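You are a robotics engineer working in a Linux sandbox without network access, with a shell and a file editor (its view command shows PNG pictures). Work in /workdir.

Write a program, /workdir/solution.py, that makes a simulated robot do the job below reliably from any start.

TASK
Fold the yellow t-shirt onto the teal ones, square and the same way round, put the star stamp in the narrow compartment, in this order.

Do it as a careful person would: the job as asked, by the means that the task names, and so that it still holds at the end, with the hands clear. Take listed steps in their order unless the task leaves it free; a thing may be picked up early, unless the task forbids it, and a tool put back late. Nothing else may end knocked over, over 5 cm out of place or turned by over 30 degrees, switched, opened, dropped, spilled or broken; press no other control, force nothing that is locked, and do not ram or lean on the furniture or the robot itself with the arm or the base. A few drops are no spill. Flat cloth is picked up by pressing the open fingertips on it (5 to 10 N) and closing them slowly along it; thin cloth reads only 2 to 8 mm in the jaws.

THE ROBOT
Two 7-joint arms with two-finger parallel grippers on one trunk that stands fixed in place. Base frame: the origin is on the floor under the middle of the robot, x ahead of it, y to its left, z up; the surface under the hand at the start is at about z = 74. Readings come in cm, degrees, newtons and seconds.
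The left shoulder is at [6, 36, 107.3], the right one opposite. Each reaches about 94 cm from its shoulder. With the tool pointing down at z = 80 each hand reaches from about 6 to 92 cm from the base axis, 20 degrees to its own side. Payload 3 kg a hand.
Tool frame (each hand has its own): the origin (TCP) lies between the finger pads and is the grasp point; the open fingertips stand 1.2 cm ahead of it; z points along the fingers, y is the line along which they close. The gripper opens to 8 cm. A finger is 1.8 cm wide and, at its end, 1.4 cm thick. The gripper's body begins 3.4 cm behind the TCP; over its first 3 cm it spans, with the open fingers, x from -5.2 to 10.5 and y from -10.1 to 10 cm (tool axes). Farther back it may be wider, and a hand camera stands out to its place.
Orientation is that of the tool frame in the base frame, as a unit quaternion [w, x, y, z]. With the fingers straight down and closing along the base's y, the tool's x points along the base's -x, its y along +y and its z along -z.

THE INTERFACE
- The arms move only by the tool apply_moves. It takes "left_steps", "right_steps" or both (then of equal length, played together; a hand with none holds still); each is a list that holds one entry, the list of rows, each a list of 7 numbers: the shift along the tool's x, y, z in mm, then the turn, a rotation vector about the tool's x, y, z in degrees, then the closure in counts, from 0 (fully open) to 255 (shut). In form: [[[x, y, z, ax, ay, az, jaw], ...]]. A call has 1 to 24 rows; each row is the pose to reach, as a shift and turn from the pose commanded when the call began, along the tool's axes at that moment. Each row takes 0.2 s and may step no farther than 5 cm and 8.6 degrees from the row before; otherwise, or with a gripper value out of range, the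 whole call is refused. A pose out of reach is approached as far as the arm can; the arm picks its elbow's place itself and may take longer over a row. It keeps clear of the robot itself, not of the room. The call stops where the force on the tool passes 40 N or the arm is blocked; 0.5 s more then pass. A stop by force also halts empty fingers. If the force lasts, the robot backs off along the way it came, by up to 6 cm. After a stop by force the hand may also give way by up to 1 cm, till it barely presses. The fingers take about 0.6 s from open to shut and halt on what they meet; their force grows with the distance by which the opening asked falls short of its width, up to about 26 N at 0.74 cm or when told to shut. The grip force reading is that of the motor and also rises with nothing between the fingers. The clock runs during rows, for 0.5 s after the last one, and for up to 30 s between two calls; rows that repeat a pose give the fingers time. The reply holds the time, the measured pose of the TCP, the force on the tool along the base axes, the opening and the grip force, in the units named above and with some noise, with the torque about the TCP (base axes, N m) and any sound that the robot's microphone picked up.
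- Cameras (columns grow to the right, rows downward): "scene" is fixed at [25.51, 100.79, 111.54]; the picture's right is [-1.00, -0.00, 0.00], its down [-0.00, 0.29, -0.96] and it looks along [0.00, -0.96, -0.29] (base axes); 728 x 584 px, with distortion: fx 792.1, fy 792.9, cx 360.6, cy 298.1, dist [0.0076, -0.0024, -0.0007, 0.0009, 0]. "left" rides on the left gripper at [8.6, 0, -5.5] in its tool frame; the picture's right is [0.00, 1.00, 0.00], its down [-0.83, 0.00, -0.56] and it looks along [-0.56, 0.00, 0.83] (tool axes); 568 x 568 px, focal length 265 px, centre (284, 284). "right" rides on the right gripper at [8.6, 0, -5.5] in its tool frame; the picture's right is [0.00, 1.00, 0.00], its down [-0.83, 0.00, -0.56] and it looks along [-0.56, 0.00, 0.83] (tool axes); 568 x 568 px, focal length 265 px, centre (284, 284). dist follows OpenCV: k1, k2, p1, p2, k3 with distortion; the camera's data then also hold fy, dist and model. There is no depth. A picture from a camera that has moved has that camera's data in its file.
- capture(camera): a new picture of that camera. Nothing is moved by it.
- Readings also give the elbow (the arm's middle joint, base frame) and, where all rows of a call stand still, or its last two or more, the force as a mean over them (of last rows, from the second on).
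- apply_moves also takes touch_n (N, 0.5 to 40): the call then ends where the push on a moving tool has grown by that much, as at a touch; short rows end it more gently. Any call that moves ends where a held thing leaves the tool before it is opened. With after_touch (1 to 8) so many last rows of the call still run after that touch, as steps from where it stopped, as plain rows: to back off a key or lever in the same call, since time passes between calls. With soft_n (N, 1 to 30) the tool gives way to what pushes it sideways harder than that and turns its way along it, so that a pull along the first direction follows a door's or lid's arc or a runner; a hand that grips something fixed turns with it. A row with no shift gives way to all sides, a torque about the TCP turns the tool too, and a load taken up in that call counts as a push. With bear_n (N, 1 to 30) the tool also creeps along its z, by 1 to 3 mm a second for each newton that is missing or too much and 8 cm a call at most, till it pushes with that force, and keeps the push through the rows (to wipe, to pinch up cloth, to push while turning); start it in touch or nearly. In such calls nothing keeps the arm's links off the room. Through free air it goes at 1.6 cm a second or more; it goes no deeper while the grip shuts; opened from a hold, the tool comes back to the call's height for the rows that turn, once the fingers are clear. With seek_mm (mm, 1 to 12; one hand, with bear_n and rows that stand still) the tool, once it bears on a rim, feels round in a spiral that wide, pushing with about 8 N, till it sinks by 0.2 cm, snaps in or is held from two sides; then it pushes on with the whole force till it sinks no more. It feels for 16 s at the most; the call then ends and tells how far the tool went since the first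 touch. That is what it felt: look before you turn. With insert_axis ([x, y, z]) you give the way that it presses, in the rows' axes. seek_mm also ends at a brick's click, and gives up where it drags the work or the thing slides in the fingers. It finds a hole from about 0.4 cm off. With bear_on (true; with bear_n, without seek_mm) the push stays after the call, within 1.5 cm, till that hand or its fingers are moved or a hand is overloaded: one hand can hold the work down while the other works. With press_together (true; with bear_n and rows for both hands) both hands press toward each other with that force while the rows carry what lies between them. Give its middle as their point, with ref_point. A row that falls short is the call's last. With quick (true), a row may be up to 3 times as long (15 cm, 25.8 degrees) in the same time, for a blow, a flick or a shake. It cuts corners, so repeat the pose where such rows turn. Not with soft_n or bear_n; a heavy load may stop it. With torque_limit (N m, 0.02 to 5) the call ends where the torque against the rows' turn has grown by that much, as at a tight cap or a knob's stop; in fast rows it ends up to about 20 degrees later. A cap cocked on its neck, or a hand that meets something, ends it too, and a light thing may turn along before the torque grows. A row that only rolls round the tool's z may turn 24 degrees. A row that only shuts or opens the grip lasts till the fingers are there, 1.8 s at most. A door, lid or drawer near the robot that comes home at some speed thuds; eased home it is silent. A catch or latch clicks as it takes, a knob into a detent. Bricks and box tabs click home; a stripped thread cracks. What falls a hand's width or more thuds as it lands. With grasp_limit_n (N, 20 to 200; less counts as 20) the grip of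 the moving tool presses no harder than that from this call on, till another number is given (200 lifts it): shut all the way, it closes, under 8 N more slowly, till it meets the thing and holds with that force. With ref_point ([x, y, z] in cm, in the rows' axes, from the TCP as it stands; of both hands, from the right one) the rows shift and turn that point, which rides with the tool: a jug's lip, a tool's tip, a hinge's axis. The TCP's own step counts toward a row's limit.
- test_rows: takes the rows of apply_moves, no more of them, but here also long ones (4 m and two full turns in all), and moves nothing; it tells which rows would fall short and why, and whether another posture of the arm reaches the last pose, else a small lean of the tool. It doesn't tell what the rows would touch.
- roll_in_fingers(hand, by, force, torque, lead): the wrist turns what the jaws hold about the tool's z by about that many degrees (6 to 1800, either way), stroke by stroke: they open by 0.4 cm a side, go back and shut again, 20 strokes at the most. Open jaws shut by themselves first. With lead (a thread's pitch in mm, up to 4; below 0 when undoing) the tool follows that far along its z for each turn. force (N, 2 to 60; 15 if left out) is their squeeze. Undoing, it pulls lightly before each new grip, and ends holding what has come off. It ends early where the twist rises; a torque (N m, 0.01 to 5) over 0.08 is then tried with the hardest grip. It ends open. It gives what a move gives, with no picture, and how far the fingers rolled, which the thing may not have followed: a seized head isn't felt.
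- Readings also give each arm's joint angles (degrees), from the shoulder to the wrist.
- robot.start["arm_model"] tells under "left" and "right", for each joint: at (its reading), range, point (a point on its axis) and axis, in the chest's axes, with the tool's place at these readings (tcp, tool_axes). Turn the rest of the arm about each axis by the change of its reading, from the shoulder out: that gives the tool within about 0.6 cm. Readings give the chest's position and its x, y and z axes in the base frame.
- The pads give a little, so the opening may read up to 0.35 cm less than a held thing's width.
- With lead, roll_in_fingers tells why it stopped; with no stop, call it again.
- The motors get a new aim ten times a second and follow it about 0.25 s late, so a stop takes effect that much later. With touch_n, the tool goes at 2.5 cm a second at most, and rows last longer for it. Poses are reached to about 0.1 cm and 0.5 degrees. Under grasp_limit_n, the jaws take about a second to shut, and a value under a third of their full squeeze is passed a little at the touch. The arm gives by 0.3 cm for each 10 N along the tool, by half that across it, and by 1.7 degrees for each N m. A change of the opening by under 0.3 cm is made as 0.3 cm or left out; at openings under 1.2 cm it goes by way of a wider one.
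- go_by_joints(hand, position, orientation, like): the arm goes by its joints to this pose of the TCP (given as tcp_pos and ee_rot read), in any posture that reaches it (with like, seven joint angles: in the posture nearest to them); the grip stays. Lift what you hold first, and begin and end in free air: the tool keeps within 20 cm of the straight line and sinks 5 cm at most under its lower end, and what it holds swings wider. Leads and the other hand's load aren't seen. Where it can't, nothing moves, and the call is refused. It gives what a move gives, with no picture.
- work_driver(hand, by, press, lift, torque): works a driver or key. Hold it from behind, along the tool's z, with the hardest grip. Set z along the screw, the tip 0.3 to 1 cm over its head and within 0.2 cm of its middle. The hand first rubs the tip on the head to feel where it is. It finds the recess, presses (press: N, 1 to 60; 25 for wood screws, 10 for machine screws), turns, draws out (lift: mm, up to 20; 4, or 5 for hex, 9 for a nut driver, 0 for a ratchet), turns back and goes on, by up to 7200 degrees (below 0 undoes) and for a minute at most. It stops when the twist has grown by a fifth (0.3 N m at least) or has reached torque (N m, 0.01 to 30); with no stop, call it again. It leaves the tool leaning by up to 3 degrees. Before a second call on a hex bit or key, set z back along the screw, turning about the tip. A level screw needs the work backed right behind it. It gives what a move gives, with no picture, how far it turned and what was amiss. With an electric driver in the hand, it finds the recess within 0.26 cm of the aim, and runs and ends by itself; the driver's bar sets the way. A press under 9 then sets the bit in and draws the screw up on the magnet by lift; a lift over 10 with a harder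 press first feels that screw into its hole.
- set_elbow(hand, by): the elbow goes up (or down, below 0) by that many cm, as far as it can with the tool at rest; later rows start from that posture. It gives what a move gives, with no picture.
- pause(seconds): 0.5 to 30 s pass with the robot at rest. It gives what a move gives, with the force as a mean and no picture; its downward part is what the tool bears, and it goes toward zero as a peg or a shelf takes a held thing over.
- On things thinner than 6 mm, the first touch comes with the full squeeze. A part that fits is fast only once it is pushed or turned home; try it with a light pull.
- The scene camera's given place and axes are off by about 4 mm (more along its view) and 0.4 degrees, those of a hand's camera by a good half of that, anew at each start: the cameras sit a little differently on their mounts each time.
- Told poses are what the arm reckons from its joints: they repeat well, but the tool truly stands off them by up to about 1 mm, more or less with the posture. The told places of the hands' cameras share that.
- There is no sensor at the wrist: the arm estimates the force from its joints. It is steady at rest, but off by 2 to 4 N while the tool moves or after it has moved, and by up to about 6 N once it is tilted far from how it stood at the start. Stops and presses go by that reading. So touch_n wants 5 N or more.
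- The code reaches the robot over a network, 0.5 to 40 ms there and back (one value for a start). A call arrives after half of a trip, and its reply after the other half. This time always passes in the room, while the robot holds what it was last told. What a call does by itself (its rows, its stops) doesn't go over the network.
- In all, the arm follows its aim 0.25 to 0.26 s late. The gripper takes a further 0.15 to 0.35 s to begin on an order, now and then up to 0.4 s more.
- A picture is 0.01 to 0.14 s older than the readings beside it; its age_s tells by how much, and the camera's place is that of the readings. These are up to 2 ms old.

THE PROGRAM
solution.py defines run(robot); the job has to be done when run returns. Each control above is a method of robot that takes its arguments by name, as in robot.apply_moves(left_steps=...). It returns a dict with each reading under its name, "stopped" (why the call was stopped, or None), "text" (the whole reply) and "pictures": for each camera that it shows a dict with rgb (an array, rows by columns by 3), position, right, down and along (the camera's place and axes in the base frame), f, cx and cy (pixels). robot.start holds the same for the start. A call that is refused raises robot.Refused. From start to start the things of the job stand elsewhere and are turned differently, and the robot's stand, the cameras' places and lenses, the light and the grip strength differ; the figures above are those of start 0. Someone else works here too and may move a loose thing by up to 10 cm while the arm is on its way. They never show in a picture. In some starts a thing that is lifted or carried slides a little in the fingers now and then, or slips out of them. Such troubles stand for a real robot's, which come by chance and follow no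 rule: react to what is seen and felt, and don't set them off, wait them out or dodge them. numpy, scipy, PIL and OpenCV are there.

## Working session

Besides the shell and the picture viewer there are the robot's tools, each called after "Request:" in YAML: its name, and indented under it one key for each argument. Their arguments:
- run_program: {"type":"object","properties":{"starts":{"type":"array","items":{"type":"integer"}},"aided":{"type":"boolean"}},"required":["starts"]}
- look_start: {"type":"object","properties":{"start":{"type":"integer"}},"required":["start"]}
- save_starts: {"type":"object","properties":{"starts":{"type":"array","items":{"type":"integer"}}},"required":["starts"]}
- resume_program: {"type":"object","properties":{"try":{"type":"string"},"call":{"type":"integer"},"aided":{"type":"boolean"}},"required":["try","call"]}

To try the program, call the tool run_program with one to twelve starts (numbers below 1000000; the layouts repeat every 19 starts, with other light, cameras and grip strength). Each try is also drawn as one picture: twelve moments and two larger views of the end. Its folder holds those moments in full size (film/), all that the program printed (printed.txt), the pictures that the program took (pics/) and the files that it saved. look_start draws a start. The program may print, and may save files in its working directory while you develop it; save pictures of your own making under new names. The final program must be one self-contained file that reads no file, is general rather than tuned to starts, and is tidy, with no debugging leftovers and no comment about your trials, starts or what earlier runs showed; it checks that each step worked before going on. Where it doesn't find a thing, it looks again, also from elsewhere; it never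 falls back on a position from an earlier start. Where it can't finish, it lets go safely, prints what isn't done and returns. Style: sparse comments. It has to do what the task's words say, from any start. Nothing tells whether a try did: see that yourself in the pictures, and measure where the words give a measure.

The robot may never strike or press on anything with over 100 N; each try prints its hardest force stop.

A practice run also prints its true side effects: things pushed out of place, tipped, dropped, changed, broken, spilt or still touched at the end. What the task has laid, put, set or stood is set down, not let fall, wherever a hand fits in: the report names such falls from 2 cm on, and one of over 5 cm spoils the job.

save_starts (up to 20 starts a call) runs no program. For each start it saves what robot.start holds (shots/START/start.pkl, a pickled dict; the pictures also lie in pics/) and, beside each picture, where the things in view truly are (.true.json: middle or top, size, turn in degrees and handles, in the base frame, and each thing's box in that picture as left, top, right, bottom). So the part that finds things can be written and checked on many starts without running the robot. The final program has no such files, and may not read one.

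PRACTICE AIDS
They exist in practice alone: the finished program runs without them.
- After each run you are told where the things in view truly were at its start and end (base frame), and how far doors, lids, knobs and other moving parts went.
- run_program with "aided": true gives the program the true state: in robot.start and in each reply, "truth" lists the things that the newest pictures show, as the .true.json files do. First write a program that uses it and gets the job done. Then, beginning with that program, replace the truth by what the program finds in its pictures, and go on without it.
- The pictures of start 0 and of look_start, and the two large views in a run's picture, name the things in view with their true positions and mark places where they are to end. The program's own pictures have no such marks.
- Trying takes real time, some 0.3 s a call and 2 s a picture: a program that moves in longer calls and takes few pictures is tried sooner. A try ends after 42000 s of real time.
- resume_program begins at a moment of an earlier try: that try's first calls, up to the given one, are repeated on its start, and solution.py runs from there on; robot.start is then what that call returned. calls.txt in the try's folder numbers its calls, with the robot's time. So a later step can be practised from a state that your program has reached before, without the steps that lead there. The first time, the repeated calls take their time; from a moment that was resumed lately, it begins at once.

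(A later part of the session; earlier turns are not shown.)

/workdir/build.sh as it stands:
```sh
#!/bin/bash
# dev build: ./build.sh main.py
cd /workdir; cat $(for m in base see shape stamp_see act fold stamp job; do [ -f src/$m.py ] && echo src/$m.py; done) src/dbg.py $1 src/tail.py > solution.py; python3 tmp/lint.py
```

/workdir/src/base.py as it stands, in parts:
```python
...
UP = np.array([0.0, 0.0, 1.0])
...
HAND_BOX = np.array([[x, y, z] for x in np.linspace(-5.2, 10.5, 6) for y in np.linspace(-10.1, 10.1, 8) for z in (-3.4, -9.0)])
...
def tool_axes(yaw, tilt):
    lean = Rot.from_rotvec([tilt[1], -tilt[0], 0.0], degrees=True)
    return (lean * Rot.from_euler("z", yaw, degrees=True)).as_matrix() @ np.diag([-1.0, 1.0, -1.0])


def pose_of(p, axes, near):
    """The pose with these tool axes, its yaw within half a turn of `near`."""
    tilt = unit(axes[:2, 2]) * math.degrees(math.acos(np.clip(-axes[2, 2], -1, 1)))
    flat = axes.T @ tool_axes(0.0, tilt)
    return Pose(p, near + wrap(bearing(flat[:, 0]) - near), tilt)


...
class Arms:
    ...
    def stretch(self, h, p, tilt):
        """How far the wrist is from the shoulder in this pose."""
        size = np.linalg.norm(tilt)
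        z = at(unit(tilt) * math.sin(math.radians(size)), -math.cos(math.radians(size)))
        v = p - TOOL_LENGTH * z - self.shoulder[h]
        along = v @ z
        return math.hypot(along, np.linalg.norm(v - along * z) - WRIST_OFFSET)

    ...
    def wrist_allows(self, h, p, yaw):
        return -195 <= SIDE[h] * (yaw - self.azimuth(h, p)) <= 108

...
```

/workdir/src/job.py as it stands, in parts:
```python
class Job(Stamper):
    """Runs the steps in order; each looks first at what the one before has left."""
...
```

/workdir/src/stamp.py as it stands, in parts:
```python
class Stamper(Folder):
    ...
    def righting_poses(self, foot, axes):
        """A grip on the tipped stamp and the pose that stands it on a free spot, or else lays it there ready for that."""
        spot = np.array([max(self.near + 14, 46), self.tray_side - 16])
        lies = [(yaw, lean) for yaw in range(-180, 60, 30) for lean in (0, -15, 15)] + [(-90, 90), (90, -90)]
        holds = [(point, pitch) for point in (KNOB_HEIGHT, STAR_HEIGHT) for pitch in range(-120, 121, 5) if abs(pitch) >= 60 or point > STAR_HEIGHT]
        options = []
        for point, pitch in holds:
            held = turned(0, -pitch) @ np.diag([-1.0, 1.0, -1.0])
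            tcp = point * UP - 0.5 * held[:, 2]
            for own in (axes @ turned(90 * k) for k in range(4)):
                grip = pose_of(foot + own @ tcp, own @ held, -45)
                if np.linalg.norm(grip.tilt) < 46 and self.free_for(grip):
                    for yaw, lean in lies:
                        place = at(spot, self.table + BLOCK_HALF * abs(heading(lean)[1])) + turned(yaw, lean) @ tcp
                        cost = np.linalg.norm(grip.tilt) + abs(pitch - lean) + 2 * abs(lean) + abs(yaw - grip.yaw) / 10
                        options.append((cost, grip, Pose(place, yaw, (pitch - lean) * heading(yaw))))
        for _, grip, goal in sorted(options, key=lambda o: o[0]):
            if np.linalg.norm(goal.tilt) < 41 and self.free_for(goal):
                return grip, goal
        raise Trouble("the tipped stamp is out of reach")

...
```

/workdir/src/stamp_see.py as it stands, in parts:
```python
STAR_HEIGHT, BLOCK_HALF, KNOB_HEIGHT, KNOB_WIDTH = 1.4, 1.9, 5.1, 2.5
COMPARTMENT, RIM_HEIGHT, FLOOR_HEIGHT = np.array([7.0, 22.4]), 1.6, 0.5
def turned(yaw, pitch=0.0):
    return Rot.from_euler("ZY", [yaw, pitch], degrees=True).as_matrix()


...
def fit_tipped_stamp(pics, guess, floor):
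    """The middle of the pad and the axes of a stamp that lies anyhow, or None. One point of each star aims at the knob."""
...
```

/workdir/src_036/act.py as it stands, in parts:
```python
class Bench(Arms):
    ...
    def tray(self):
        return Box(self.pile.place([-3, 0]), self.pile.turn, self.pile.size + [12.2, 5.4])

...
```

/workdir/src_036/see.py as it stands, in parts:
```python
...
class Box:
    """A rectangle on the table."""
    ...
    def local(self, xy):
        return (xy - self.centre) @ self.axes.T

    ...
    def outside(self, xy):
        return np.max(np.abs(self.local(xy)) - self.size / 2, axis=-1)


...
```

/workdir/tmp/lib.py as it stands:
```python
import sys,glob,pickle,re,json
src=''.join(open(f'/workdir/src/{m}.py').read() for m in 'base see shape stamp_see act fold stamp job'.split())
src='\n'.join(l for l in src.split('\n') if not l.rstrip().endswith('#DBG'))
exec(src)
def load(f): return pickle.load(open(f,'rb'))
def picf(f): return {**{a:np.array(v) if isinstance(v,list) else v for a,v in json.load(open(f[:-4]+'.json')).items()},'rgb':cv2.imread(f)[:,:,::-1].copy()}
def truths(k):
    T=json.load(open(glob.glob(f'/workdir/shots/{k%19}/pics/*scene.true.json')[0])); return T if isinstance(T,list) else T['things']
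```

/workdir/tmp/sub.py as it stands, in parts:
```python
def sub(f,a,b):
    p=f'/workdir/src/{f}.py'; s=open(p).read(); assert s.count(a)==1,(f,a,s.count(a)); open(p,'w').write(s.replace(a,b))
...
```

```bash
cd /workdir && cat src/fold.py
```

```text
class Folder(Bench):
    """Spreads the shirt out face down, folds it and lays it on the pile."""

    def __init__(self, robot):
        super().__init__(robot)
        self.spot = np.array([62.0, -42.0])
        self.missed = []
        self.lie = None
        self.slack = {}
        self.spoilt = False
        self.thin_pinches = 0

    def open_corner(self, lie, point):
        """The corner of the outline that is this point of the pattern and nothing else."""
        xy = lie.place(point)
        others = lie.place([q for q in KEY_POINTS if np.any(q != point)])
        seen = min(lie.cloth.corners, key=lambda c: np.linalg.norm(c.p - xy))
        alone = np.linalg.norm(others - xy, axis=1).min() > 8 and min(lie.layers(xy[None]))[0] < 2.0
        near = np.linalg.norm(seen.p - xy) < np.clip(np.linalg.norm(others - seen.p, axis=1).min() / 2, 8, 12)
        return seen if alone and near else None

    def pair_grips(self, lie, point):
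        """Pinches for both hands at this point of the pattern and at its twin."""
        pair = [self.open_corner(lie, point * [1, side]) for side in (1, -1)]
        if not all(pair):
            return None
        pair.sort(key=lambda c: -c.p[1])
        line = pair[0].p - pair[1].p
        poses = {h: self.pinch_pose(h, c.p + 1.7 * c.inward, left_of(line), bearing(line) - 90 - 90 * SIDE[h], slack=45)
                 for h, c in zip(HANDS, pair)}
        apart = np.linalg.norm(line) > 1.7 * point[1]
        return poses if all(poses.values()) and apart and abs(wrap(bearing(line) - 90)) < 65 else None

    def lay_by_pair(self, lie, poses, span, drop):
        line = (poses["left"].p - poses["right"].p)[:2]
        inward = left_of(line) * np.sign(left_of(line) @ (lie.cloth.centre - poses["left"].p[:2]))
        show(self, "pair", lie.cloth, [q.p for q in poses.values()], lie)  #DBG
        self.pinch(poses, lie.cloth, still=inward)
        yaws = {h: poses[h].yaw - (bearing(line) - 90) for h in HANDS}
        up = self.side_by_side(span - 1, max(self.near + 20, 58), drop + 5, yaws)
        self.go(**{h: [self.raised(h, 10), up[h]] for h in HANDS})
        self.lay(span, drop, yaws)

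    def lay_by_diagonal(self, cloth, wish):
        """Lift the shirt by a corner, at best the one near `wish`, take the far end too and lay it out."""
        options = []
        for corner in cloth.corners:
            pose = self.pinch_pose("right", corner.p + 1.3 * corner.inward, left_of(corner.inward), slack=45)
            if pose and pose.p[1] < 12 and not self.level_at(corner.p):
                options.append((corner.angle / 4 + np.linalg.norm(corner.p - wish) + 40 * sum(
                    np.linalg.norm(corner.p - spot) < 2 for spot in self.missed), corner.p, pose))
        if not options:
            return self.fetch(cloth)
        _, spot, pose = min(options, key=lambda o: o[0])
        self.missed.append(spot)
        show(self, "heap", cloth, [pose.p])  #DBG
        self.pinch({"right": pose}, width=3.8, above=3.0)
        span = min(self.take_lowest() + 0.5, 2 * (self.lane - self.wall) - 26)
        yaws = {"left": -90, "right": self.pose("right").yaw}
        up = self.side_by_side(span - 4, max(self.near + 20, 58), 44, yaws)
        self.go(right=[Pose((self.pos("right") + up["right"].p) / 2), up["right"]],
                left=[Pose((self.pos("left") + up["left"].p) / 2, tilt=self.pose("left").tilt / 2), up["left"]])
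        self.shake()
        self.lay(span, 32, yaws)
        self.missed = []

    def fetch(self, cloth):
        """Pinch the shirt wherever a hand can and bring it to the free stretch."""
        inner = from_map(np.argwhere(cloth.depth > 1.5)[::40, ::-1])
        for xy in sorted(inner, key=lambda q: np.linalg.norm(q - [self.near + 15, self.lane])):
            for h in HANDS[::-1] if xy[1] < 8 else ["left"]:
                pose = self.pinch_pose(h, xy, heading(90), slack=90)
                if pose:
                    self.pinch({h: pose}, width=5.0, above=6.0)
                    self.go(**{h: self.raised(h, 45)})
                    return self.put_down()
        raise Trouble("the shirt is out of reach")

    def study(self, height=54):
        cloth = self.look(self.spot, height)
        self.spot = cloth.centre
        lie = fit_lie(cloth)
        if lie: log(self, f"fit err={lie.error:.2f} v={lie.values.round(1).tolist()} area={cloth.area:.0f}")  #DBG
        return cloth, lie if lie is not None and lie.error < 1.55 else None

    def spread(self):
        """One move toward the shirt lying flat and face down, hem to the robot; True once it does."""
        cloth, lie = self.study()
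        spoilt, self.spoilt, self.slack = self.spoilt, False, {}
        self.spot = np.array([max(self.near, 34) + 22, self.lane])
        if lie is None:
            if cloth.area < 600:
                cloth = self.look(cloth.centre, 32, 0.6)
            self.lay_by_diagonal(cloth, cloth.centre + 14 * heading(115))
            return False
        turn = abs(wrap(lie.values[2]))
        if any(stars(cloth.rgb, cloth.mask)) and turn < 90:
            # Lifting it by the sleeve on the left swaps the hands, which turns the shirt over.
            self.lay_by_diagonal(cloth, lie.place(SLEEVE))
            return False
        self.lie = lie.flat()
        if self.lie and turn < 15 and self.lie.place([HEM, HEM * [1, -1]])[:, 0].min() > self.near - 1.3 and not spoilt:
            return True
        for point, drop in ((HEM, NECK[0]), (SLEEVE, SLEEVE[0] + 1)):
            poses = self.pair_grips(lie, point)
            if poses:
                self.lay_by_pair(lie, poses, 2 * point[1] - 2.2, drop)
                return False
        self.lay_by_diagonal(cloth, min(lie.place([SLEEVE, SLEEVE * [1, -1]]), key=lambda p: p[1]))
        return False

    def flat_lie(self):
        """How the spread shirt lies; a look serves only once."""
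        lie, self.lie = self.lie, None
        if lie is None:
            lie = self.study()[1]
            lie = lie and lie.flat()
            if lie is None or abs(wrap(lie.values[2])) > 20:
                raise Spoilt("the shirt does not lie flat")
        return lie

    def sleeve_grip(self, h, lie, side):
        """The tip of the left (1) or the right (-1) sleeve, and the pinch on it."""
        along, out, edge = lie.axes[0], side * lie.axes[1], lie.cloth.edge
        tip = edge[np.argmax(edge @ (out + 0.3 * along))]
        return tip, self.pinch_pose(h, tip - 1.2 * out - 0.4 * along, out, slack=30)

    def smooth(self):
        """Draw pleated sleeves out to their full length; True once that gains no more."""
        lie = self.flat_lie()
        poses, pulls, out = {}, {}, {h: SIDE[h] * lie.axes[1] for h in HANDS}
        for h in HANDS:
            tip, poses[h] = self.sleeve_grip(h, lie, SIDE[h])
            pull = lie.place(SLEEVE * [1, SIDE[h]]) - tip
            slack, sunk = pull @ out[h], -lie.cloth.inside(lie.place(SHOULDER * [1, SIDE[h]]))[0]
            pleated = (3.0 if h in self.slack else 2.2) < slack < 4 * sunk or h == "left" and slack > 3.5
            pulls[h] = pull * (pleated and slack < self.slack.get(h, np.inf) - 1.5)
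            self.slack[h] = slack
            log(self, f"slack {(lie.axes @ pull).round(1)} sunk {sunk:.1f}", False)  #DBG
        if not any(pull.any() for pull in pulls.values()) or not all(poses.values()):
            self.lie = lie
            return True
        show(self, "smooth", lie.cloth, [q.p for q in poses.values()], lie)  #DBG
        self.pinch(poses, lie.cloth, still={h: -out[h] for h in HANDS})
        self.go(**{h: Pose(self.pos(h) + 1.2 * UP) for h in HANDS})
        self.move(**{h: Pose(self.pos(h) + at(pulls[h] + 0.5 * out[h], 0)) for h in HANDS}, step=0.5, touch_n=7)
        log(self, f"drawn {self.state['left_force']} {self.state['right_force']}")  #DBG
        self.go(**{h: [Pose(gap=1.5), Pose(gap=3), Pose(), Pose(self.pos(h) + 9 * UP)] for h in HANDS})
        return False

    def arc(self, h, start, end, shares, low, lean=0.0, rise=0.75):
        """Poses on the arch from start to end that rolls a flap over, as far as the hand can follow it."""
        first, way = self.pose(h), []
        reach, across = np.linalg.norm(end - start) / 2, unit(end - start)
        for k in shares:
            z = self.table + 2 + k * (low - 2) + rise * reach * math.sin(k * math.pi)
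            q = Pose(at(start + across * reach * (1 - math.cos(k * math.pi)), z), first.yaw, (1 - k) * first.tilt - k * lean * across)
            fits = self.clear_of_room(q._replace(tilt=self.lean_to_reach(h, q.p, q.tilt)), self.table + 0.3)
            way.append(q if fits or not way else way[-1])
        return way

    def fold_side(self, lie, side, crease):
        """Fold the left side (1) or the right side (-1) onto the back; `crease` is off the middle at hem and neck."""
        foot, head = lie.origin + np.array([[0, side * crease[0]], [NECK[0], side * crease[1]]]) @ lie.axes
        out = side * left_of(unit(head - foot))
        far = "left" if side > 0 else "right"
        own = lie.own(lie.cloth.edge)
        hem = lie.cloth.edge[np.argmax(np.where(own[:, 0] < 10, own @ [-0.7, side], -np.inf))]
        foot = foot - out * max(0.0, 6.0 - (hem - foot) @ out)
        poses = {far: self.sleeve_grip(far, lie, side)[1],
                 OTHER[far]: self.pinch_pose(OTHER[far], hem - 0.6 * out + 1.0 * lie.axes[0], out, slack=30)}
        show(self, "side", lie.cloth, [q.p for q in poses.values() if q], lie)  #DBG
        if not all(poses.values()):
            raise Spoilt("the side of the shirt is out of reach")
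        self.pinch(poses, lie.cloth, still=-out)
        draw = out * (np.clip(min(self.tray_side - 4.1, 8) - hem[1], 0.5, 14) if side > 0 else 0.5)
        self.go(**{h: [Pose(self.pos(h) + 0.7 * UP), Pose(self.pos(h) + at(draw, 3.5 if h == far else 0.8))] for h in HANDS}, step=3.0)
        self.check_holds(HANDS)
        ways, across = {}, side * left_of(unit(head - foot))
        for h in HANDS:
            start = self.pos(h)[:2]
            end = start - across * (2 * (start - foot - draw) @ across - BEND)
            ways[h] = self.arc(h, start, end, np.linspace(0.1, 1, 10), 2.3, 18 if side < 0 and h != far else 0)
        self.go(**ways, hold=1)
        log(self, "over")  #DBG
        self.wipe_off(HANDS, -out)
        self.spot = lie.cloth.centre + draw - 4 * out

    @property
    def creases(self):
        """How far off the middle the sides are folded, at hem and neck; the hem is kept narrower, so that it stays hidden."""
        return self.pile.size[1] / 2 - np.array([0.9, 0.1])

    def fold_left(self):
        self.fold_side(self.flat_lie(), 1, self.creases - [0.3, 0])
        return True

    def fold_right(self):
        cloth, lie = self.study(50)
        if lie is None:
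            raise Spoilt("the left side is not folded well")
        lie = lie.by_body()
        off = np.array([lie.crease_at(0), lie.crease_at(NECK[0])]) - self.creases - BEND / 2
        log(self, f"left crease off {np.round(off, 1)}", False)  #DBG
        if np.any(np.abs(off) > [3.0, 2.4]):
            show(self, "bad", cloth, lie=lie)  #DBG
            raise Spoilt("the left side is not folded well")
        self.fold_side(lie, -1, self.creases - off * [0.8, 0.35])
        return True

    def folded(self, cloth, way, length):
        """The shirt's outline, if it is a rectangle of this length and of the pile's width."""
        self.spot = cloth.centre
        box = Outline(cloth.edge, way)
        show(self, "box", cloth, box=box)  #DBG
        log(self, f"box {box.centre.round(1)} {box.turn:.1f} {box.size.round(1)} ends {box.end(-1):.1f} {box.end(1):.1f} bulge {box.bulge[0]:.1f}/{box.bulge[1]:.1f} dent {box.dent:.1f}")  #DBG
        misfit = [box.length - length - 0.7, box.size[1] - self.pile.size[1] - 1.0]
        if np.abs(misfit).max() > 2.2 or np.any(box.bulge > [2.2, 1.6]):
            raise Spoilt("the shirt is not folded square")
        return box

    def packet(self, floor=0.0):
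        """The folded shirt, its outline, which points to the collar, and how far the hem shows beyond the shoulders."""
        cloth = self.look(self.spot, 38 + floor, floor + 1.2)
        red, blue = stars(cloth.rgb, cloth.mask)
        if not red or not blue:
            show(self, "bad", cloth)  #DBG
            raise Spoilt("the front of the shirt is not on top")
        star = from_map(blue[0][0])
        way = star - from_map(np.mean([middle for middle, _ in red[:2]], 0))
        if len(red) < 2:
            box = Outline(cloth.edge, way)
            long = box.axes[np.argmax(box.size)]
            way = long * (long @ way)
        box = self.folded(cloth, way, self.pile.length)
        log(self, f"star {box.local(star).round(1)}", False)  #DBG
        if abs(box.local(star)[1]) > 2.1:
            raise Spoilt("the collar is not in the middle")
        return cloth, box, box.end(1) - box.local(star)[0] - (self.pile.end(1) - self.pile.marks[0, 0])

    def shoulder_grips(self, box, inset, bite, **style):
        """Pinches at both corners of the collar's end; None if they are out of reach."""
        poses = {}
        for h in HANDS:
            across = SIDE[h] * (box.size[1] / 2 - inset)
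            poses[h] = self.pinch_pose(h, box.place([box.end_at(1, across) - bite, across]), box.axes[0], box.turn - 90 * SIDE[h], **style)
            if poses[h]: log(self, f"{h} {poses[h].p.round(1)} yaw {poses[h].yaw:.0f} tilt {poses[h].tilt.round()}", False)  #DBG
        return poses if all(poses.values()) else None

    def draw_near(self, cloth, strip):
        """Draw the hem to the right and toward the robot, which swings the collar toward the left hand."""
        pose = self.pinch_pose("left", strip.place([strip.end_at(-1, 0) + 0.9, 0]), strip.axes[0], strip.turn - 90, slack=30)
        if pose is None:
            raise Spoilt("the hem is out of reach")
        self.pinch({"left": pose}, cloth, still=strip.axes[0])
        goal = [max(self.near + 1.8, 35.5), pose.p[1] - 7, self.table + 2]
        self.go(left=[Pose(self.pos("left") + 0.6 * UP), Pose(goal, pose.yaw + 13)], step=2.0)
        self.wipe_off(["left"], -heading(strip.turn + 13))

    def fold_half(self):
        """Take the strip by its shoulders and lay them on its hem, which brings its front up."""
        cloth = self.look(self.spot, 45, 0.5)
        strip = self.folded(cloth, heading(0), NECK[0])
        along, hem, neck = strip.axes[0], strip.end(-1), strip.end(1)
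        for slack, aside, drawn in ((15, 0, 4), (30, 3, 4), (30, 6, 17), (45, 12, 17)):
            poses = self.shoulder_grips(strip, 1.5, 1.0, slack=slack, aside=aside, dip=4)
            if poses:
                break
            if strip.turn < drawn:
                self.draw_near(cloth, strip)
                return False
        else:
            raise Spoilt("the shoulders are out of reach")
        self.pinch(poses, cloth, width=4.0, still=-along)
        held = {h: strip.local(self.pos(h)[:2]) for h in HANDS}
        for shares in (np.linspace(0.1, 0.5, 5), np.linspace(0.6, 1, 5)):
            self.check_holds(HANDS)
            self.go(**{h: [q._replace(tilt=lean * strip.axes[1])
                           for q in self.arc(h, strip.place(held[h]), strip.place([hem - 0.3 + neck - held[h][0], held[h][1]]), shares, 3.0, rise=0.6)]
                       for h, lean in zip(HANDS, (-14, 4))}, step=3.5)
            log(self, "arc")  #DBG
        self.wipe_off(HANDS, -along)
        self.spot = strip.place([hem + self.pile.length / 2, 0])
        return True

    def turn_round(self):
        """Draw the packet round by its fold till the collar points away from the robot; True once it does."""
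        cloth, packet, _ = self.packet()
        if abs(packet.turn) < 20:
            return True
        out, radius = -packet.axes[0], 16.0
        swing = -((packet.turn + 140) % 360 - 140) + 2
        pose = self.pinch_pose("right", packet.place([packet.end(-1) + 0.9, 0]), heading(packet.turn + 15), -75 - swing, slack=15)
        if pose is None:
            raise Spoilt("the fold is out of reach")
        self.pinch({"right": pose}, cloth, above=2.0, still=-out)
        pivot, z = self.pos("right")[:2] - radius * out, self.pos("right")[2] + 0.7
        short = max(0.0, max(self.near + 23, 56) - pivot[0])
        pivots = np.linspace(pivot + out * short * max(out[0], 0), pivot + [short, 0], 13)
        self.go(right=[Pose(at(middle + radius * heading(bearing(out) + a), z), pose.yaw + a)
                       for middle, a in zip(pivots, np.linspace(0, swing, 13))], step=3.0)
        log(self, "spun")  #DBG
        self.wipe_off(["right"], heading(180))
        self.spot = pivots[-1] - [8, 0]
        return False

    def follow_pile(self):
        """Whether the hands' cameras show the pile where it was; if not, its place is set right."""
        for h in HANDS:
            marks = star_places(self.picture(h), self.pile.top)
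            if marks is not None:
                turn = wrap(bearing(marks[1] - marks[2]) - bearing(self.pile.marks[1] - self.pile.marks[2]))
                shift = marks.mean(0) - self.pile.place(self.pile.marks.mean(0))
                log(self, f"pile seen by {h}: shift {shift.round(2)} turn {turn - self.pile.turn:.1f}", False)  #DBG
                if np.linalg.norm(shift) < 1.5:
                    return True
                turn = turn if abs(wrap(turn - self.pile.turn)) > 6 else self.pile.turn
                self.pile.put(marks.mean(0) - self.pile.marks.mean(0) @ [heading(turn), heading(turn + 90)], turn)
                return False
        log(self, "pile not seen", False)  #DBG
        return True

    def lies_square(self, cloth, slack):
        """Whether the shirt's edges keep to those of the pile, with no teal showing beside it."""
        own, pile = self.pile.local(cloth.edge), self.pile
        off = np.r_[pile.end(-1) - own[:, 0].min(), own[:, 0].max() - pile.end(1), np.abs([own[:, 1].min(), own[:, 1].max()]) - pile.size[1] / 2] - 0.7
        teal = ((chroma(cloth.rgb)[0] < -0.25) & (cloth.known > 0) & (cloth.depth < -2.3) & (cloth.depth > -6)).sum() * CELL ** 2
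        log(self, f"on pile: off {off.round(1)} teal {teal:.1f}"); snap(self, "scene")  #DBG
        return -2.1 < off.min() and off.max() < 1.8 + slack and teal < 5

    def pat(self):
        """Press the fold of the shirt on the pile flat."""
        self.park("right")
        for across in (-5.0, 5.0):
            above = at(self.pile.place([self.pile.end(-1) + 2.6, across]), self.pile.top + 8)
            self.go(left=[self.raised("left", above[2] + 2 - self.table), Pose(above, self.pile.turn, [0, 0], 4)])
            self.move(left=Pose(at(above, self.pile.top + 2)), step=0.4, touch_n=8)
            self.go(left=Pose(above))

    def stack(self):
        """Lift the packet by its shoulders and hem and lay it on the pile, fold first; True once it lies square there."""
        floor = self.level_at(self.spot)
        if not floor:
            self.renew_pile()
        cloth, packet, hem_shows = self.packet(floor)
        deeper = min(0.7 * self.thin_pinches + max(hem_shows - 0.9, 0), 1.8)
        poses = self.shoulder_grips(packet, 1.8, 1.2 + deeper, slack=45, aside=15, dip=7)
        if floor and self.lies_square(cloth, 0.0 if poses else 0.4):
            return True
        if abs(packet.turn) > 40 or poses is None:
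            raise Spoilt("the folded shirt lies out of reach")
        self.pinch(poses, cloth, width=4.2 + 2 * deeper, above=2.3, still=-packet.axes[0])
        if min(self.gap(h) for h in HANDS) < 0.45 and self.thin_pinches < 2:
            self.thin_pinches += 1
            self.let_go(HANDS, -packet.axes[0])
            return False
        self.thin_pinches = 0
        held = {h: packet.local(self.pos(h)[:2]) - [packet.end(-1), 0] for h in HANDS}
        yaws = {h: self.pose(h).yaw - packet.turn for h in HANDS}

        def carry(box, foot, level, way, **kw):
            """Move the hands to places ahead of the fold and above it, given as shares of their distance from it."""
            self.go(**{h: [Pose(at(box.place([foot + ahead * hang, across]), level + up * hang), yaws[h] + box.turn, -6 * SIDE[h] * box.axes[1])
                           for ahead, up in way] for h, (hang, across) in held.items()}, **kw)
            log(self, "carry")  #DBG
            self.check_holds(HANDS)

        carry(packet, packet.end(-1), self.table + floor + 2, [(1, 0.1), (0.9, 0.4), (0.6, 0.85), (0.5, 1.15), (0.5, 1.5)], step=3.5, hold=2)
        pile = self.pile
        foot = (pile.end(1) + pile.end(-1) - packet.length) / 2 + 0.7
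        for _ in range(3):
            carry(pile, foot - 2.5, pile.top + 7, [(0, 1)], ease=True, hold=3)
            if self.follow_pile():
                break
        self.spot = pile.centre
        carry(pile, foot, pile.top + 2.6, [(-0.13, 0.88), (0.15, 0.86), (0.45, 0.66), (0.8, 0.28), (0.92, 0.08), (0.97, 0.02)], step=2.5, hold=1)
        self.wipe_off(HANDS, pile.axes[0])
        self.pat()
        return False
```

```bash
cd /workdir && cat tmp/k3.py tmp/e19.py tmp/full.py tmp/e17.py; python3 tmp/k3.py
```

```text
exec(open('/workdir/tmp/lib.py').read())
import time
class R: 
    start=load('/workdir/shots/0/start.pkl'); Refused=Exception
for s in (0,1,3,4,6,8,11):
    pics,t,comp,pile=load(f'runs/037_start{s}/tipped.pkl')
    R.start=load(f'/workdir/shots/{s}/start.pkl')
    g=Job(R); g.near=26; g.pile=Box(pile[0],pile[1],[20.9,17.6]); g.pile.top=77.85
    foot,axes=fit_tipped_stamp(pics[1:5],np.array(t['centre'][:2]),74)
    for it in range(3):
        t0=time.time()
        try: grip,goal=g.righting_poses(foot,axes)
        except Trouble as e: print(s,e); break
        A=tool_axes(goal.yaw,goal.tilt)@tool_axes(grip.yaw,grip.tilt).T
        print(s,'axis',axes[:,2].round(2),'grip',grip.p.round(1),round(grip.yaw),grip.tilt.round(),'pt',round((grip.p-foot)@axes[:,2],1),'goal',goal.p.round(1),goal.yaw,goal.tilt.round(),'-> axis',(A@axes)[:,2].round(2),f'{time.time()-t0:.1f}s')
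        foot,axes=goal.p+A@(foot-grip.p),A@axes
        if axes[2,2]>0.9: break


LIMIT=9000
def run(robot):
    g = Job(robot)
    k = which(robot)
    g.find_pile(); g.find_table()
    comp = g.find_compartment()
    for _ in range(3):
        foot, axes = g.find_stamp(comp)
        grip, goal = g.stamp_poses(foot, bearing(axes[:, 0]), comp)
        g.go(left=[g.raised("left", 14), grip._replace(p=grip.p + 8 * UP)]); g.go(left=Pose(grip.p + 3.5 * UP))
        if stars_near([g.picture("left")], foot[:2] - BLOCK_HALF * heading(grip.yaw), foot[2] + STAR_HEIGHT, 0.9): break
    g.take_stamp(grip)
    g.move(left=Pose(grip.p + 4.5 * UP))
    spots = [((0, 11.6), 0, 0), ((0, 12.8), 0, 0), ((0, 10.0), 0, 0), ((3, 4), 0, 0), ((0, 3), 50, 0), ((0, 9.5), 0, 0), ((2, 19), 55, -60), ((0, 12), 35, -70),
             ((0.5, 6), 50, -70), ((-2.2, 8), 0, 0), ((-1, 7), -45, 0), ((0, 9), 30, 20)]
    own, lean, way = spots[k % len(spots)]
    p = at(comp.place(own), g.table + 8.0)
    g.move(left=Pose(p + 1.5*UP, comp.turn + way + 180*0, [0, 0]), step=3)
    g.move(left=Pose(p, comp.turn + way, -lean * heading(comp.turn + way) * (1 if abs(way) > 50 else -1) * 1.0), step=3)
    g.move(left=[Pose(gap=5), Pose(gap=7)], hold=6)
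    g.stamp = g.pos('left')[:2]
    g.move(left=Pose(g.pos('left') + 8 * UP))
    g.park('left'); g.picture('scene')
    s = thing(g, 'stamp'); log(g, f"dropped {s['centre']} tilt {s['tilt']} local {comp.local(np.array(s['centre'][:2])).round(1)}", False)
    r = g.work([g.place_stamp], 10)
    g.park('left'); g.picture('scene')
    s = thing(g, 'stamp'); log(g, f"RESULT {r} {s['centre']} tilt {s['tilt']} local {comp.local(np.array(s['centre'][:2])).round(1)}", False)
LIMIT=9000


LIMIT=9000
def run(robot):
    g = Stamper(robot)
    try:
        g.find_pile(); g.near=24; g.wall=-64
        for i in range(4):
            try:
                if g.place_stamp(): print('done',i); break
            except Trouble as e:
                log(g, "TROUBLE " + str(e)); print("TROUBLE", e)
        g.park('left')
        log(g,'end')
    except Trouble as e:
        log(g, "TROUBLE " + str(e)); print("TROUBLE", e)
0 axis [ 0.1   1.   -0.01] grip [36.5 40.  76.2] 84 [ -4. -36.] pt 5.4 goal [46.9 -6.3 79.8] 30 [35. 20.] -> axis [0.22 0.13 0.97] 0.0s
1 axis [0.28 0.96 0.02] grip [46.  45.4 76.2] 74 [-12. -42.] pt 5.5 goal [46.9 -8.1 79.9] 30 [26. 15.] -> axis [0.22 0.13 0.97] 0.0s
3 the tipped stamp is out of reach
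4 axis [-0.91 -0.42  0.  ] grip [41.1 16.7 76.9] -155 [31. 15.] pt 5.4 goal [ 45.1 -14.1  79.8] -150 [-35. -20.] -> axis [-0.22 -0.13  0.97] 0.0s
6 axis [ 0.67 -0.74  0.  ] grip [52.3 35.3 76.2] -48 [-0. -0.] pt 5.1 goal [ 46.  -20.6  76.4] -90 [ 0. -0.] -> axis [-0. -1.  0.] 0.0s
6 axis [-0. -1.  0.] grip [ 46.  -20.6  76.4] -90 [-0. -0.] pt 5.1 goal [ 46.  -20.6  76.4] -90 [ 0. -0.] -> axis [-0. -1. -0.] 0.0s
6 axis [-0. -1. -0.] grip [ 46.  -20.6  76.4] -90 [0. 0.] pt 5.1 goal [ 46.  -20.6  76.4] -90 [ 0. -0.] -> axis [-0. -1.  0.] 0.0s
8 the tipped stamp is out of reach
11 axis [-0.08 -0.38  0.92] grip [34.1 25.1 80.3] -77 [ 5. 22.] pt 5.6 goal [ 46.  -14.2  79.6] -90 [ 0. -0.] -> axis [-0. -0.  1.] 0.0s
```

```bash
cd /workdir && cat tmp/sub.py && python3 - <<'E'
exec(open('/workdir/tmp/sub.py').read())
sub('stamp',"[(-90, 90), (90, -90)]","[(-180, 90), (0, -90)]")
E
./build.sh tmp/e19.py; python3 tmp/k3.py; cat > tmp/k4.py <<'E'
exec(open('/workdir/tmp/lib.py').read())
class R: 
    start=load('/workdir/shots/0/start.pkl'); Refused=Exception
for s in (3,8):
    pics,t,comp,pile=load(f'runs/037_start{s}/tipped.pkl')
    R.start=load(f'/workdir/shots/{s}/start.pkl')
    g=Job(R); g.near=26; g.pile=Box(pile[0],pile[1],[20.9,17.6]); g.pile.top=77.85
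    foot,axes=fit_tipped_stamp(pics[1:5],np.array(t['centre'][:2]),74)
    C=Box(comp[0],comp[1],COMPARTMENT)
    print(s,foot.round(1),axes.round(2).T.tolist(),'local foot',C.local(foot[:2]).round(1),'knob',C.local((foot+5.1*axes[:,2])[:2]).round(1),(foot+5.1*axes[:,2])[2].round(1), comp)
    holds = [(point, pitch) for point in (KNOB_HEIGHT, STAR_HEIGHT) for pitch in range(-120, 121, 15) if abs(pitch) >= 60 or point > STAR_HEIGHT]
    for point,pitch in holds:
        held = turned(0, -pitch) @ np.diag([-1.0, 1.0, -1.0]); tcp = point * UP - 0.5 * held[:, 2]
        for own in (axes @ turned(90 * k) for k in range(4)):
            pose = pose_of(foot + own @ tcp, own @ held, -45)
            if np.linalg.norm(pose.tilt)<46:
                body = pose.p + HAND_BOX @ tool_axes(pose.yaw, pose.tilt).T
                under = np.where(g.pile.outside(body[:, :2]) < 0.5, g.pile.top + 3.5, g.table + 0.7 + RIM_HEIGHT * (g.tray.outside(body[:, :2]) < 1))
                print('  ',point,pitch,pose.p.round(1),round(pose.yaw),pose.tilt.round(),g.wrist_allows('left',pose.p,pose.yaw),(body[:,2]-under).min().round(1),round(g.stretch('left',pose.p,pose.tilt),1))
E
python3 tmp/k4.py
```

```text
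def sub(f,a,b):
    p=f'/workdir/src/{f}.py'; s=open(p).read(); assert s.count(a)==1,(f,a,s.count(a)); open(p,'w').write(s.replace(a,b))
def between(f,a,b,new):
    p=f'/workdir/src/{f}.py'; s=open(p).read(); i=s.index(a); j=s.index(b,i) if b else len(s); open(p,'w').write(s[:i]+new+s[j:])
0 axis [ 0.1   1.   -0.01] grip [36.5 40.  76.2] 84 [ -4. -36.] pt 5.4 goal [46.9 -6.3 79.8] 30 [35. 20.] -> axis [0.22 0.13 0.97] 0.0s
1 axis [0.28 0.96 0.02] grip [46.  45.4 76.2] 74 [-12. -42.] pt 5.5 goal [46.9 -8.1 79.9] 30 [26. 15.] -> axis [0.22 0.13 0.97] 0.0s
3 the tipped stamp is out of reach
4 axis [-0.91 -0.42  0.  ] grip [41.1 16.7 76.9] -155 [31. 15.] pt 5.4 goal [ 45.1 -14.1  79.8] -150 [-35. -20.] -> axis [-0.22 -0.13  0.97] 0.0s
6 axis [ 0.67 -0.74  0.  ] grip [52.3 35.3 76.2] -48 [-0. -0.] pt 5.1 goal [ 40.9 -15.5  76.4] -180 [-0. -0.] -> axis [-1.  0.  0.] 0.0s
6 axis [-1.  0.  0.] grip [ 40.5 -15.5  76.3] -180 [45.  0.] pt 5.5 goal [ 44.9 -15.5  79.9] -180 [-30.  -0.] -> axis [-0.26  0.    0.97] 0.0s
8 the tipped stamp is out of reach
11 axis [-0.08 -0.38  0.92] grip [34.1 25.1 80.3] -77 [ 5. 22.] pt 5.6 goal [ 46.  -14.2  79.6] -90 [ 0. -0.] -> axis [-0. -0.  1.] 0.0s
3 [35.1 28.  77.4] [[0.26, 0.96, 0.05], [0.34, -0.04, -0.94], [-0.9, 0.26, -0.33]] local foot [3.1 3.4] knob [-1.5  4.7] 75.7 (array([31.959026  , 24.62311472]), np.float64(-0.0644065189766252))
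   5.1 -120 [30.5 29.3 76.1] -15 [-9.  6.] True -2.7 22.5
   5.1 -105 [30.4 29.4 76.2] -15 [5. 2.] True -1.2 18.6
   5.1 -90 [30.3 29.4 76.1] -16 [20. -2.] True 0.6 17.7
   5.1 -75 [30.2 29.4 76.1] -16 [34. -6.] True -2.3 20.0
   5.1 75 [30.2 29.4 76.1] -196 [34. -6.] True 0.7 20.0
   5.1 90 [30.3 29.4 76.1] -196 [20. -2.] True 0.7 17.7
   5.1 105 [30.4 29.4 76.2] -195 [5. 2.] True -1.5 18.6
   5.1 120 [30.5 29.3 76.1] -195 [-9.  6.] True -4.3 22.5
   1.4 -120 [33.9 28.3 77.4] -15 [-9.  6.] True -2.1 25.3
   1.4 -105 [33.7 28.4 77.4] -15 [5. 2.] True -0.6 20.9
   1.4 -90 [33.6 28.4 77.4] -16 [20. -2.] True 0.9 19.0
   1.4 -75 [33.5 28.4 77.3] -16 [34. -6.] True -1.1 20.3
   1.4 75 [33.5 28.4 77.3] -196 [34. -6.] True 0.8 20.3
   1.4 90 [33.6 28.4 77.4] -196 [20. -2.] True 0.7 19.0
   1.4 105 [33.7 28.4 77.4] -195 [5. 2.] True -0.5 20.9
   1.4 120 [33.9 28.3 77.4] -195 [-9.  6.] True -3.1 25.3
8 [39.6 25.7 76.5] [[0.99, 0.13, 0.02], [-0.02, 0.01, 1.0], [0.13, -0.99, 0.01]] local foot [-0.9  8.1] knob [0.4 3.1] 76.6 (array([39.52398894, 17.56307342]), np.float64(-6.83293955532352))
   5.1 -120 [40.3 20.9 77. ] 97 [  5. -30.] False -2.4 27.6
   5.1 -105 [40.3 20.8 77. ] 98 [  3. -15.] False -1.5 28.3
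   5.1 -90 [40.3 20.6 77.1] 98 [ 1. -0.] False -0.8 30.0
   5.1 -75 [40.3 20.5 77. ] 98 [-1. 15.] False -3.6 32.9
   5.1 -60 [40.3 20.4 77. ] 98 [-3. 29.] False -6.6 36.7
   5.1 -45 [40.3 20.3 76.9] 98 [-5. 44.] False -9.3 41.1
   5.1 45 [40.3 20.3 76.9] -82 [-5. 44.] True -5.6 41.1
   5.1 60 [40.3 20.4 77. ] -82 [-3. 29.] True -3.9 36.7
   5.1 75 [40.3 20.5 77. ] -82 [-1. 15.] True -2.3 32.9
   5.1 90 [40.3 20.6 77.1] -82 [ 1. -0.] True -0.8 30.0
   5.1 105 [40.3 20.8 77. ] -82 [  3. -15.] True -1.2 28.3
   5.1 120 [40.3 20.9 77. ] -83 [  5. -30.] True -1.9 27.6
   1.4 -120 [39.8 24.6 77. ] 97 [  5. -30.] False 0.8 26.6
   1.4 -105 [39.8 24.4 77. ] 98 [  3. -15.] False -0.7 26.9
   1.4 -90 [39.8 24.3 77. ] 98 [ 1. -0.] False -0.8 28.3
   1.4 -75 [39.8 24.2 77. ] 98 [-1. 15.] False -3.6 30.8
   1.4 -60 [39.8 24.1 77. ] 98 [-3. 29.] False -6.5 34.3
   1.4 60 [39.8 24.1 77. ] -82 [-3. 29.] True -3.9 34.3
   1.4 75 [39.8 24.2 77. ] -82 [-1. 15.] True -2.3 30.8
   1.4 90 [39.8 24.3 77. ] -82 [ 1. -0.] True -0.8 28.3
   1.4 105 [39.8 24.4 77. ] -82 [  3. -15.] True -0.4 26.9
   1.4 120 [39.8 24.6 77. ] -83 [  5. -30.] True -0.3 26.6
```

```bash
cd /workdir && sed -n 1,140p src/see.py
```

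```text
CELL = 0.2
MAP_X, MAP_Y = (12.0, 112.0), (-88.0, 80.0)


def project(pic, points):
    d = np.asarray(points, float) - pic["position"]
    z = np.maximum(d @ pic["along"], 1e-3)
    return np.stack([pic["cx"] + pic["f"] * (d @ pic["right"]) / z, pic["cy"] + pic["f"] * (d @ pic["down"]) / z], -1)


def ray(pic, uv):
    uv = np.asarray(uv, float)
    return (pic["along"] + (uv[..., :1] - pic["cx"]) / pic["f"] * pic["right"]
            + (uv[..., 1:] - pic["cy"]) / pic["f"] * pic["down"])


def on_plane(pic, uv, z):
    d = ray(pic, uv)
    return pic["position"] + d * (z - pic["position"][2]) / d[..., 2:]


def sample(image, uv, outside=0):
    """Values of a one-channel image at (column, row) places."""
    uv = np.asarray(uv, float)
    return ndimage.map_coordinates(image, [uv[..., 1], uv[..., 0]], order=1, cval=outside)


def chroma(rgb, blur=0.8):
    """Log ratios red/green and green/blue, which shadows hardly change."""
    im = np.log(cv2.GaussianBlur(rgb.astype(np.float32), (0, 0), blur) + 6)
    return im[..., 0] - im[..., 1], im[..., 1] - im[..., 2]


def yellowness(rgb):
    """High for the shirt and low for wood; where red is overexposed, its usual share stands in."""
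    rg, gb = chroma(rgb)
    clipped = np.clip((cv2.GaussianBlur(rgb[..., 0], (0, 0), 0.8) - 225.0) / 20, 0, 1)
    usual = np.median(np.r_[rg[(rg > 0) & (clipped == 0)], 0.0])
    return gb - 1.5 * np.maximum(rg, np.maximum(0.08, clipped * (usual - 0.03)))


def unhidden(pic):
    """The part of a hand camera's picture that the hand leaves free."""
    h, w = pic["rgb"].shape[:2]
    if pic.get("gap", 8) < 7.5:
        return np.repeat(np.arange(h)[:, None] < 0.59 * h, w, 1).astype(np.uint8)
    free = np.array([[0, 0], [1, 0], [1, .76], [.79, .6], [.65, .6], [.65, .76], [.73, .83],
                     [.27, .83], [.35, .76], [.35, .6], [.21, .6], [0, .76]]) * [w, h]
    return cv2.fillPoly(np.zeros((h, w), np.uint8), [free.astype(np.int32)], 1)


def disc(radius):
    return cv2.getStructuringElement(cv2.MORPH_ELLIPSE, (2 * int(round(radius)) + 1,) * 2)


def largest(mask):
    n, labels, stats, _ = cv2.connectedComponentsWithStats(mask.astype(np.uint8))
    if n < 2:
        return np.zeros(mask.shape, np.uint8)
    return (labels == 1 + np.argmax(stats[1:, cv2.CC_STAT_AREA])).astype(np.uint8)


def yellow_mask(rgb, valid):
    """The largest yellow patch, cut halfway between its own colour and that of its surroundings."""
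    y = yellowness(rgb)
    valid = valid > 0
    lit = valid & (rgb.max(-1) > 25)
    if lit.sum() < 500:
        return np.zeros(y.shape, np.uint8)
    top = np.percentile(y[lit], 99.6)
    seed = largest(cv2.morphologyEx(((y > max(top - 0.2, 0.22)) & lit).astype(np.uint8), cv2.MORPH_OPEN, disc(2)))
    if seed.sum() < 150:
        return np.zeros(y.shape, np.uint8)
    inside = np.median(y[seed > 0])
    ring = (cv2.dilate(seed, disc(25)) > 0) & valid & (y < inside - 0.2)
    outside = np.median(y[ring]) if ring.sum() > 50 else inside - 0.4
    mask = ((y > outside + 0.45 * (inside - outside)) & valid).astype(np.uint8)
    mask = cv2.morphologyEx(cv2.morphologyEx(mask, cv2.MORPH_CLOSE, disc(2)), cv2.MORPH_OPEN, disc(1))
    return ndimage.binary_fill_holes(largest(mask)).astype(np.uint8)


def to_map(xy):
    xy = np.asarray(xy, float)
    return np.stack([(MAP_Y[1] - xy[..., 1]) / CELL, (MAP_X[1] - xy[..., 0]) / CELL], -1)


def from_map(uv):
    uv = np.asarray(uv, float)
    return np.stack([MAP_X[1] - uv[..., 1] * CELL, MAP_Y[1] - uv[..., 0] * CELL], -1)


def plan_view(pic, z):
    """The picture as seen from straight above on the level z (up is away from the robot), and where it is known."""
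    cols, rows = np.meshgrid(np.arange(round((MAP_Y[1] - MAP_Y[0]) / CELL)), np.arange(round((MAP_X[1] - MAP_X[0]) / CELL)))
    xy = from_map(np.stack([cols, rows], -1))
    uv = project(pic, np.dstack([xy, np.full(cols.shape, z)])).astype(np.float32)
    return (cv2.remap(pic["rgb"], uv[..., 0], uv[..., 1], cv2.INTER_LINEAR, borderMode=cv2.BORDER_REPLICATE),
            cv2.remap(unhidden(pic), uv[..., 0], uv[..., 1], cv2.INTER_NEAREST))


def outline_of(points, spacing=0.25):
    """Evenly spaced points round a polygon, anticlockwise."""
    if np.sum(points[:, 0] * np.roll(points[:, 1], -1) - points[:, 1] * np.roll(points[:, 0], -1)) < 0:
        points = points[::-1]
    points = np.vstack([points, points[:1]])
    run = np.r_[0, np.cumsum(np.linalg.norm(np.diff(points, axis=0), axis=1))]
    even = np.arange(0, run[-1], spacing)
    return np.stack([np.interp(even, run, points[:, k]) for k in (0, 1)], -1)


def outline(mask):
    contour = max(cv2.findContours(mask, cv2.RETR_EXTERNAL, cv2.CHAIN_APPROX_NONE)[0], key=len)[:, 0]
    return outline_of(ndimage.gaussian_filter1d(from_map(contour), 1.2, axis=0, mode="wrap"))


Corner = namedtuple("Corner", "p inward angle")


def corners(points, arm=10, blunt=135):
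    """The outward corners of an outline."""
    back, ahead = np.roll(points, arm, 0) - points, np.roll(points, -arm, 0) - points
    angle = np.degrees(np.arctan2(ahead[:, 0] * back[:, 1] - ahead[:, 1] * back[:, 0], np.sum(ahead * back, 1))) % 360
    sharp = (angle == ndimage.minimum_filter1d(angle, arm + 1, mode="wrap")) & (angle < blunt)
    return [Corner(points[i], unit(unit(back[i]) + unit(ahead[i])), angle[i]) for i in np.flatnonzero(sharp)]


class Cloth:
    """The yellow shirt as one picture shows it, lying on the level z."""

    def __init__(self, pic, z):
        self.pic = pic  #DBG
        self.z = z
        self.rgb, self.known = plan_view(pic, z)
        self.mask = yellow_mask(self.rgb, self.known)
        self.area = self.mask.sum() * CELL ** 2
        self.found = self.area > 60
        if self.found:
            self.edge = outline(self.mask)
```

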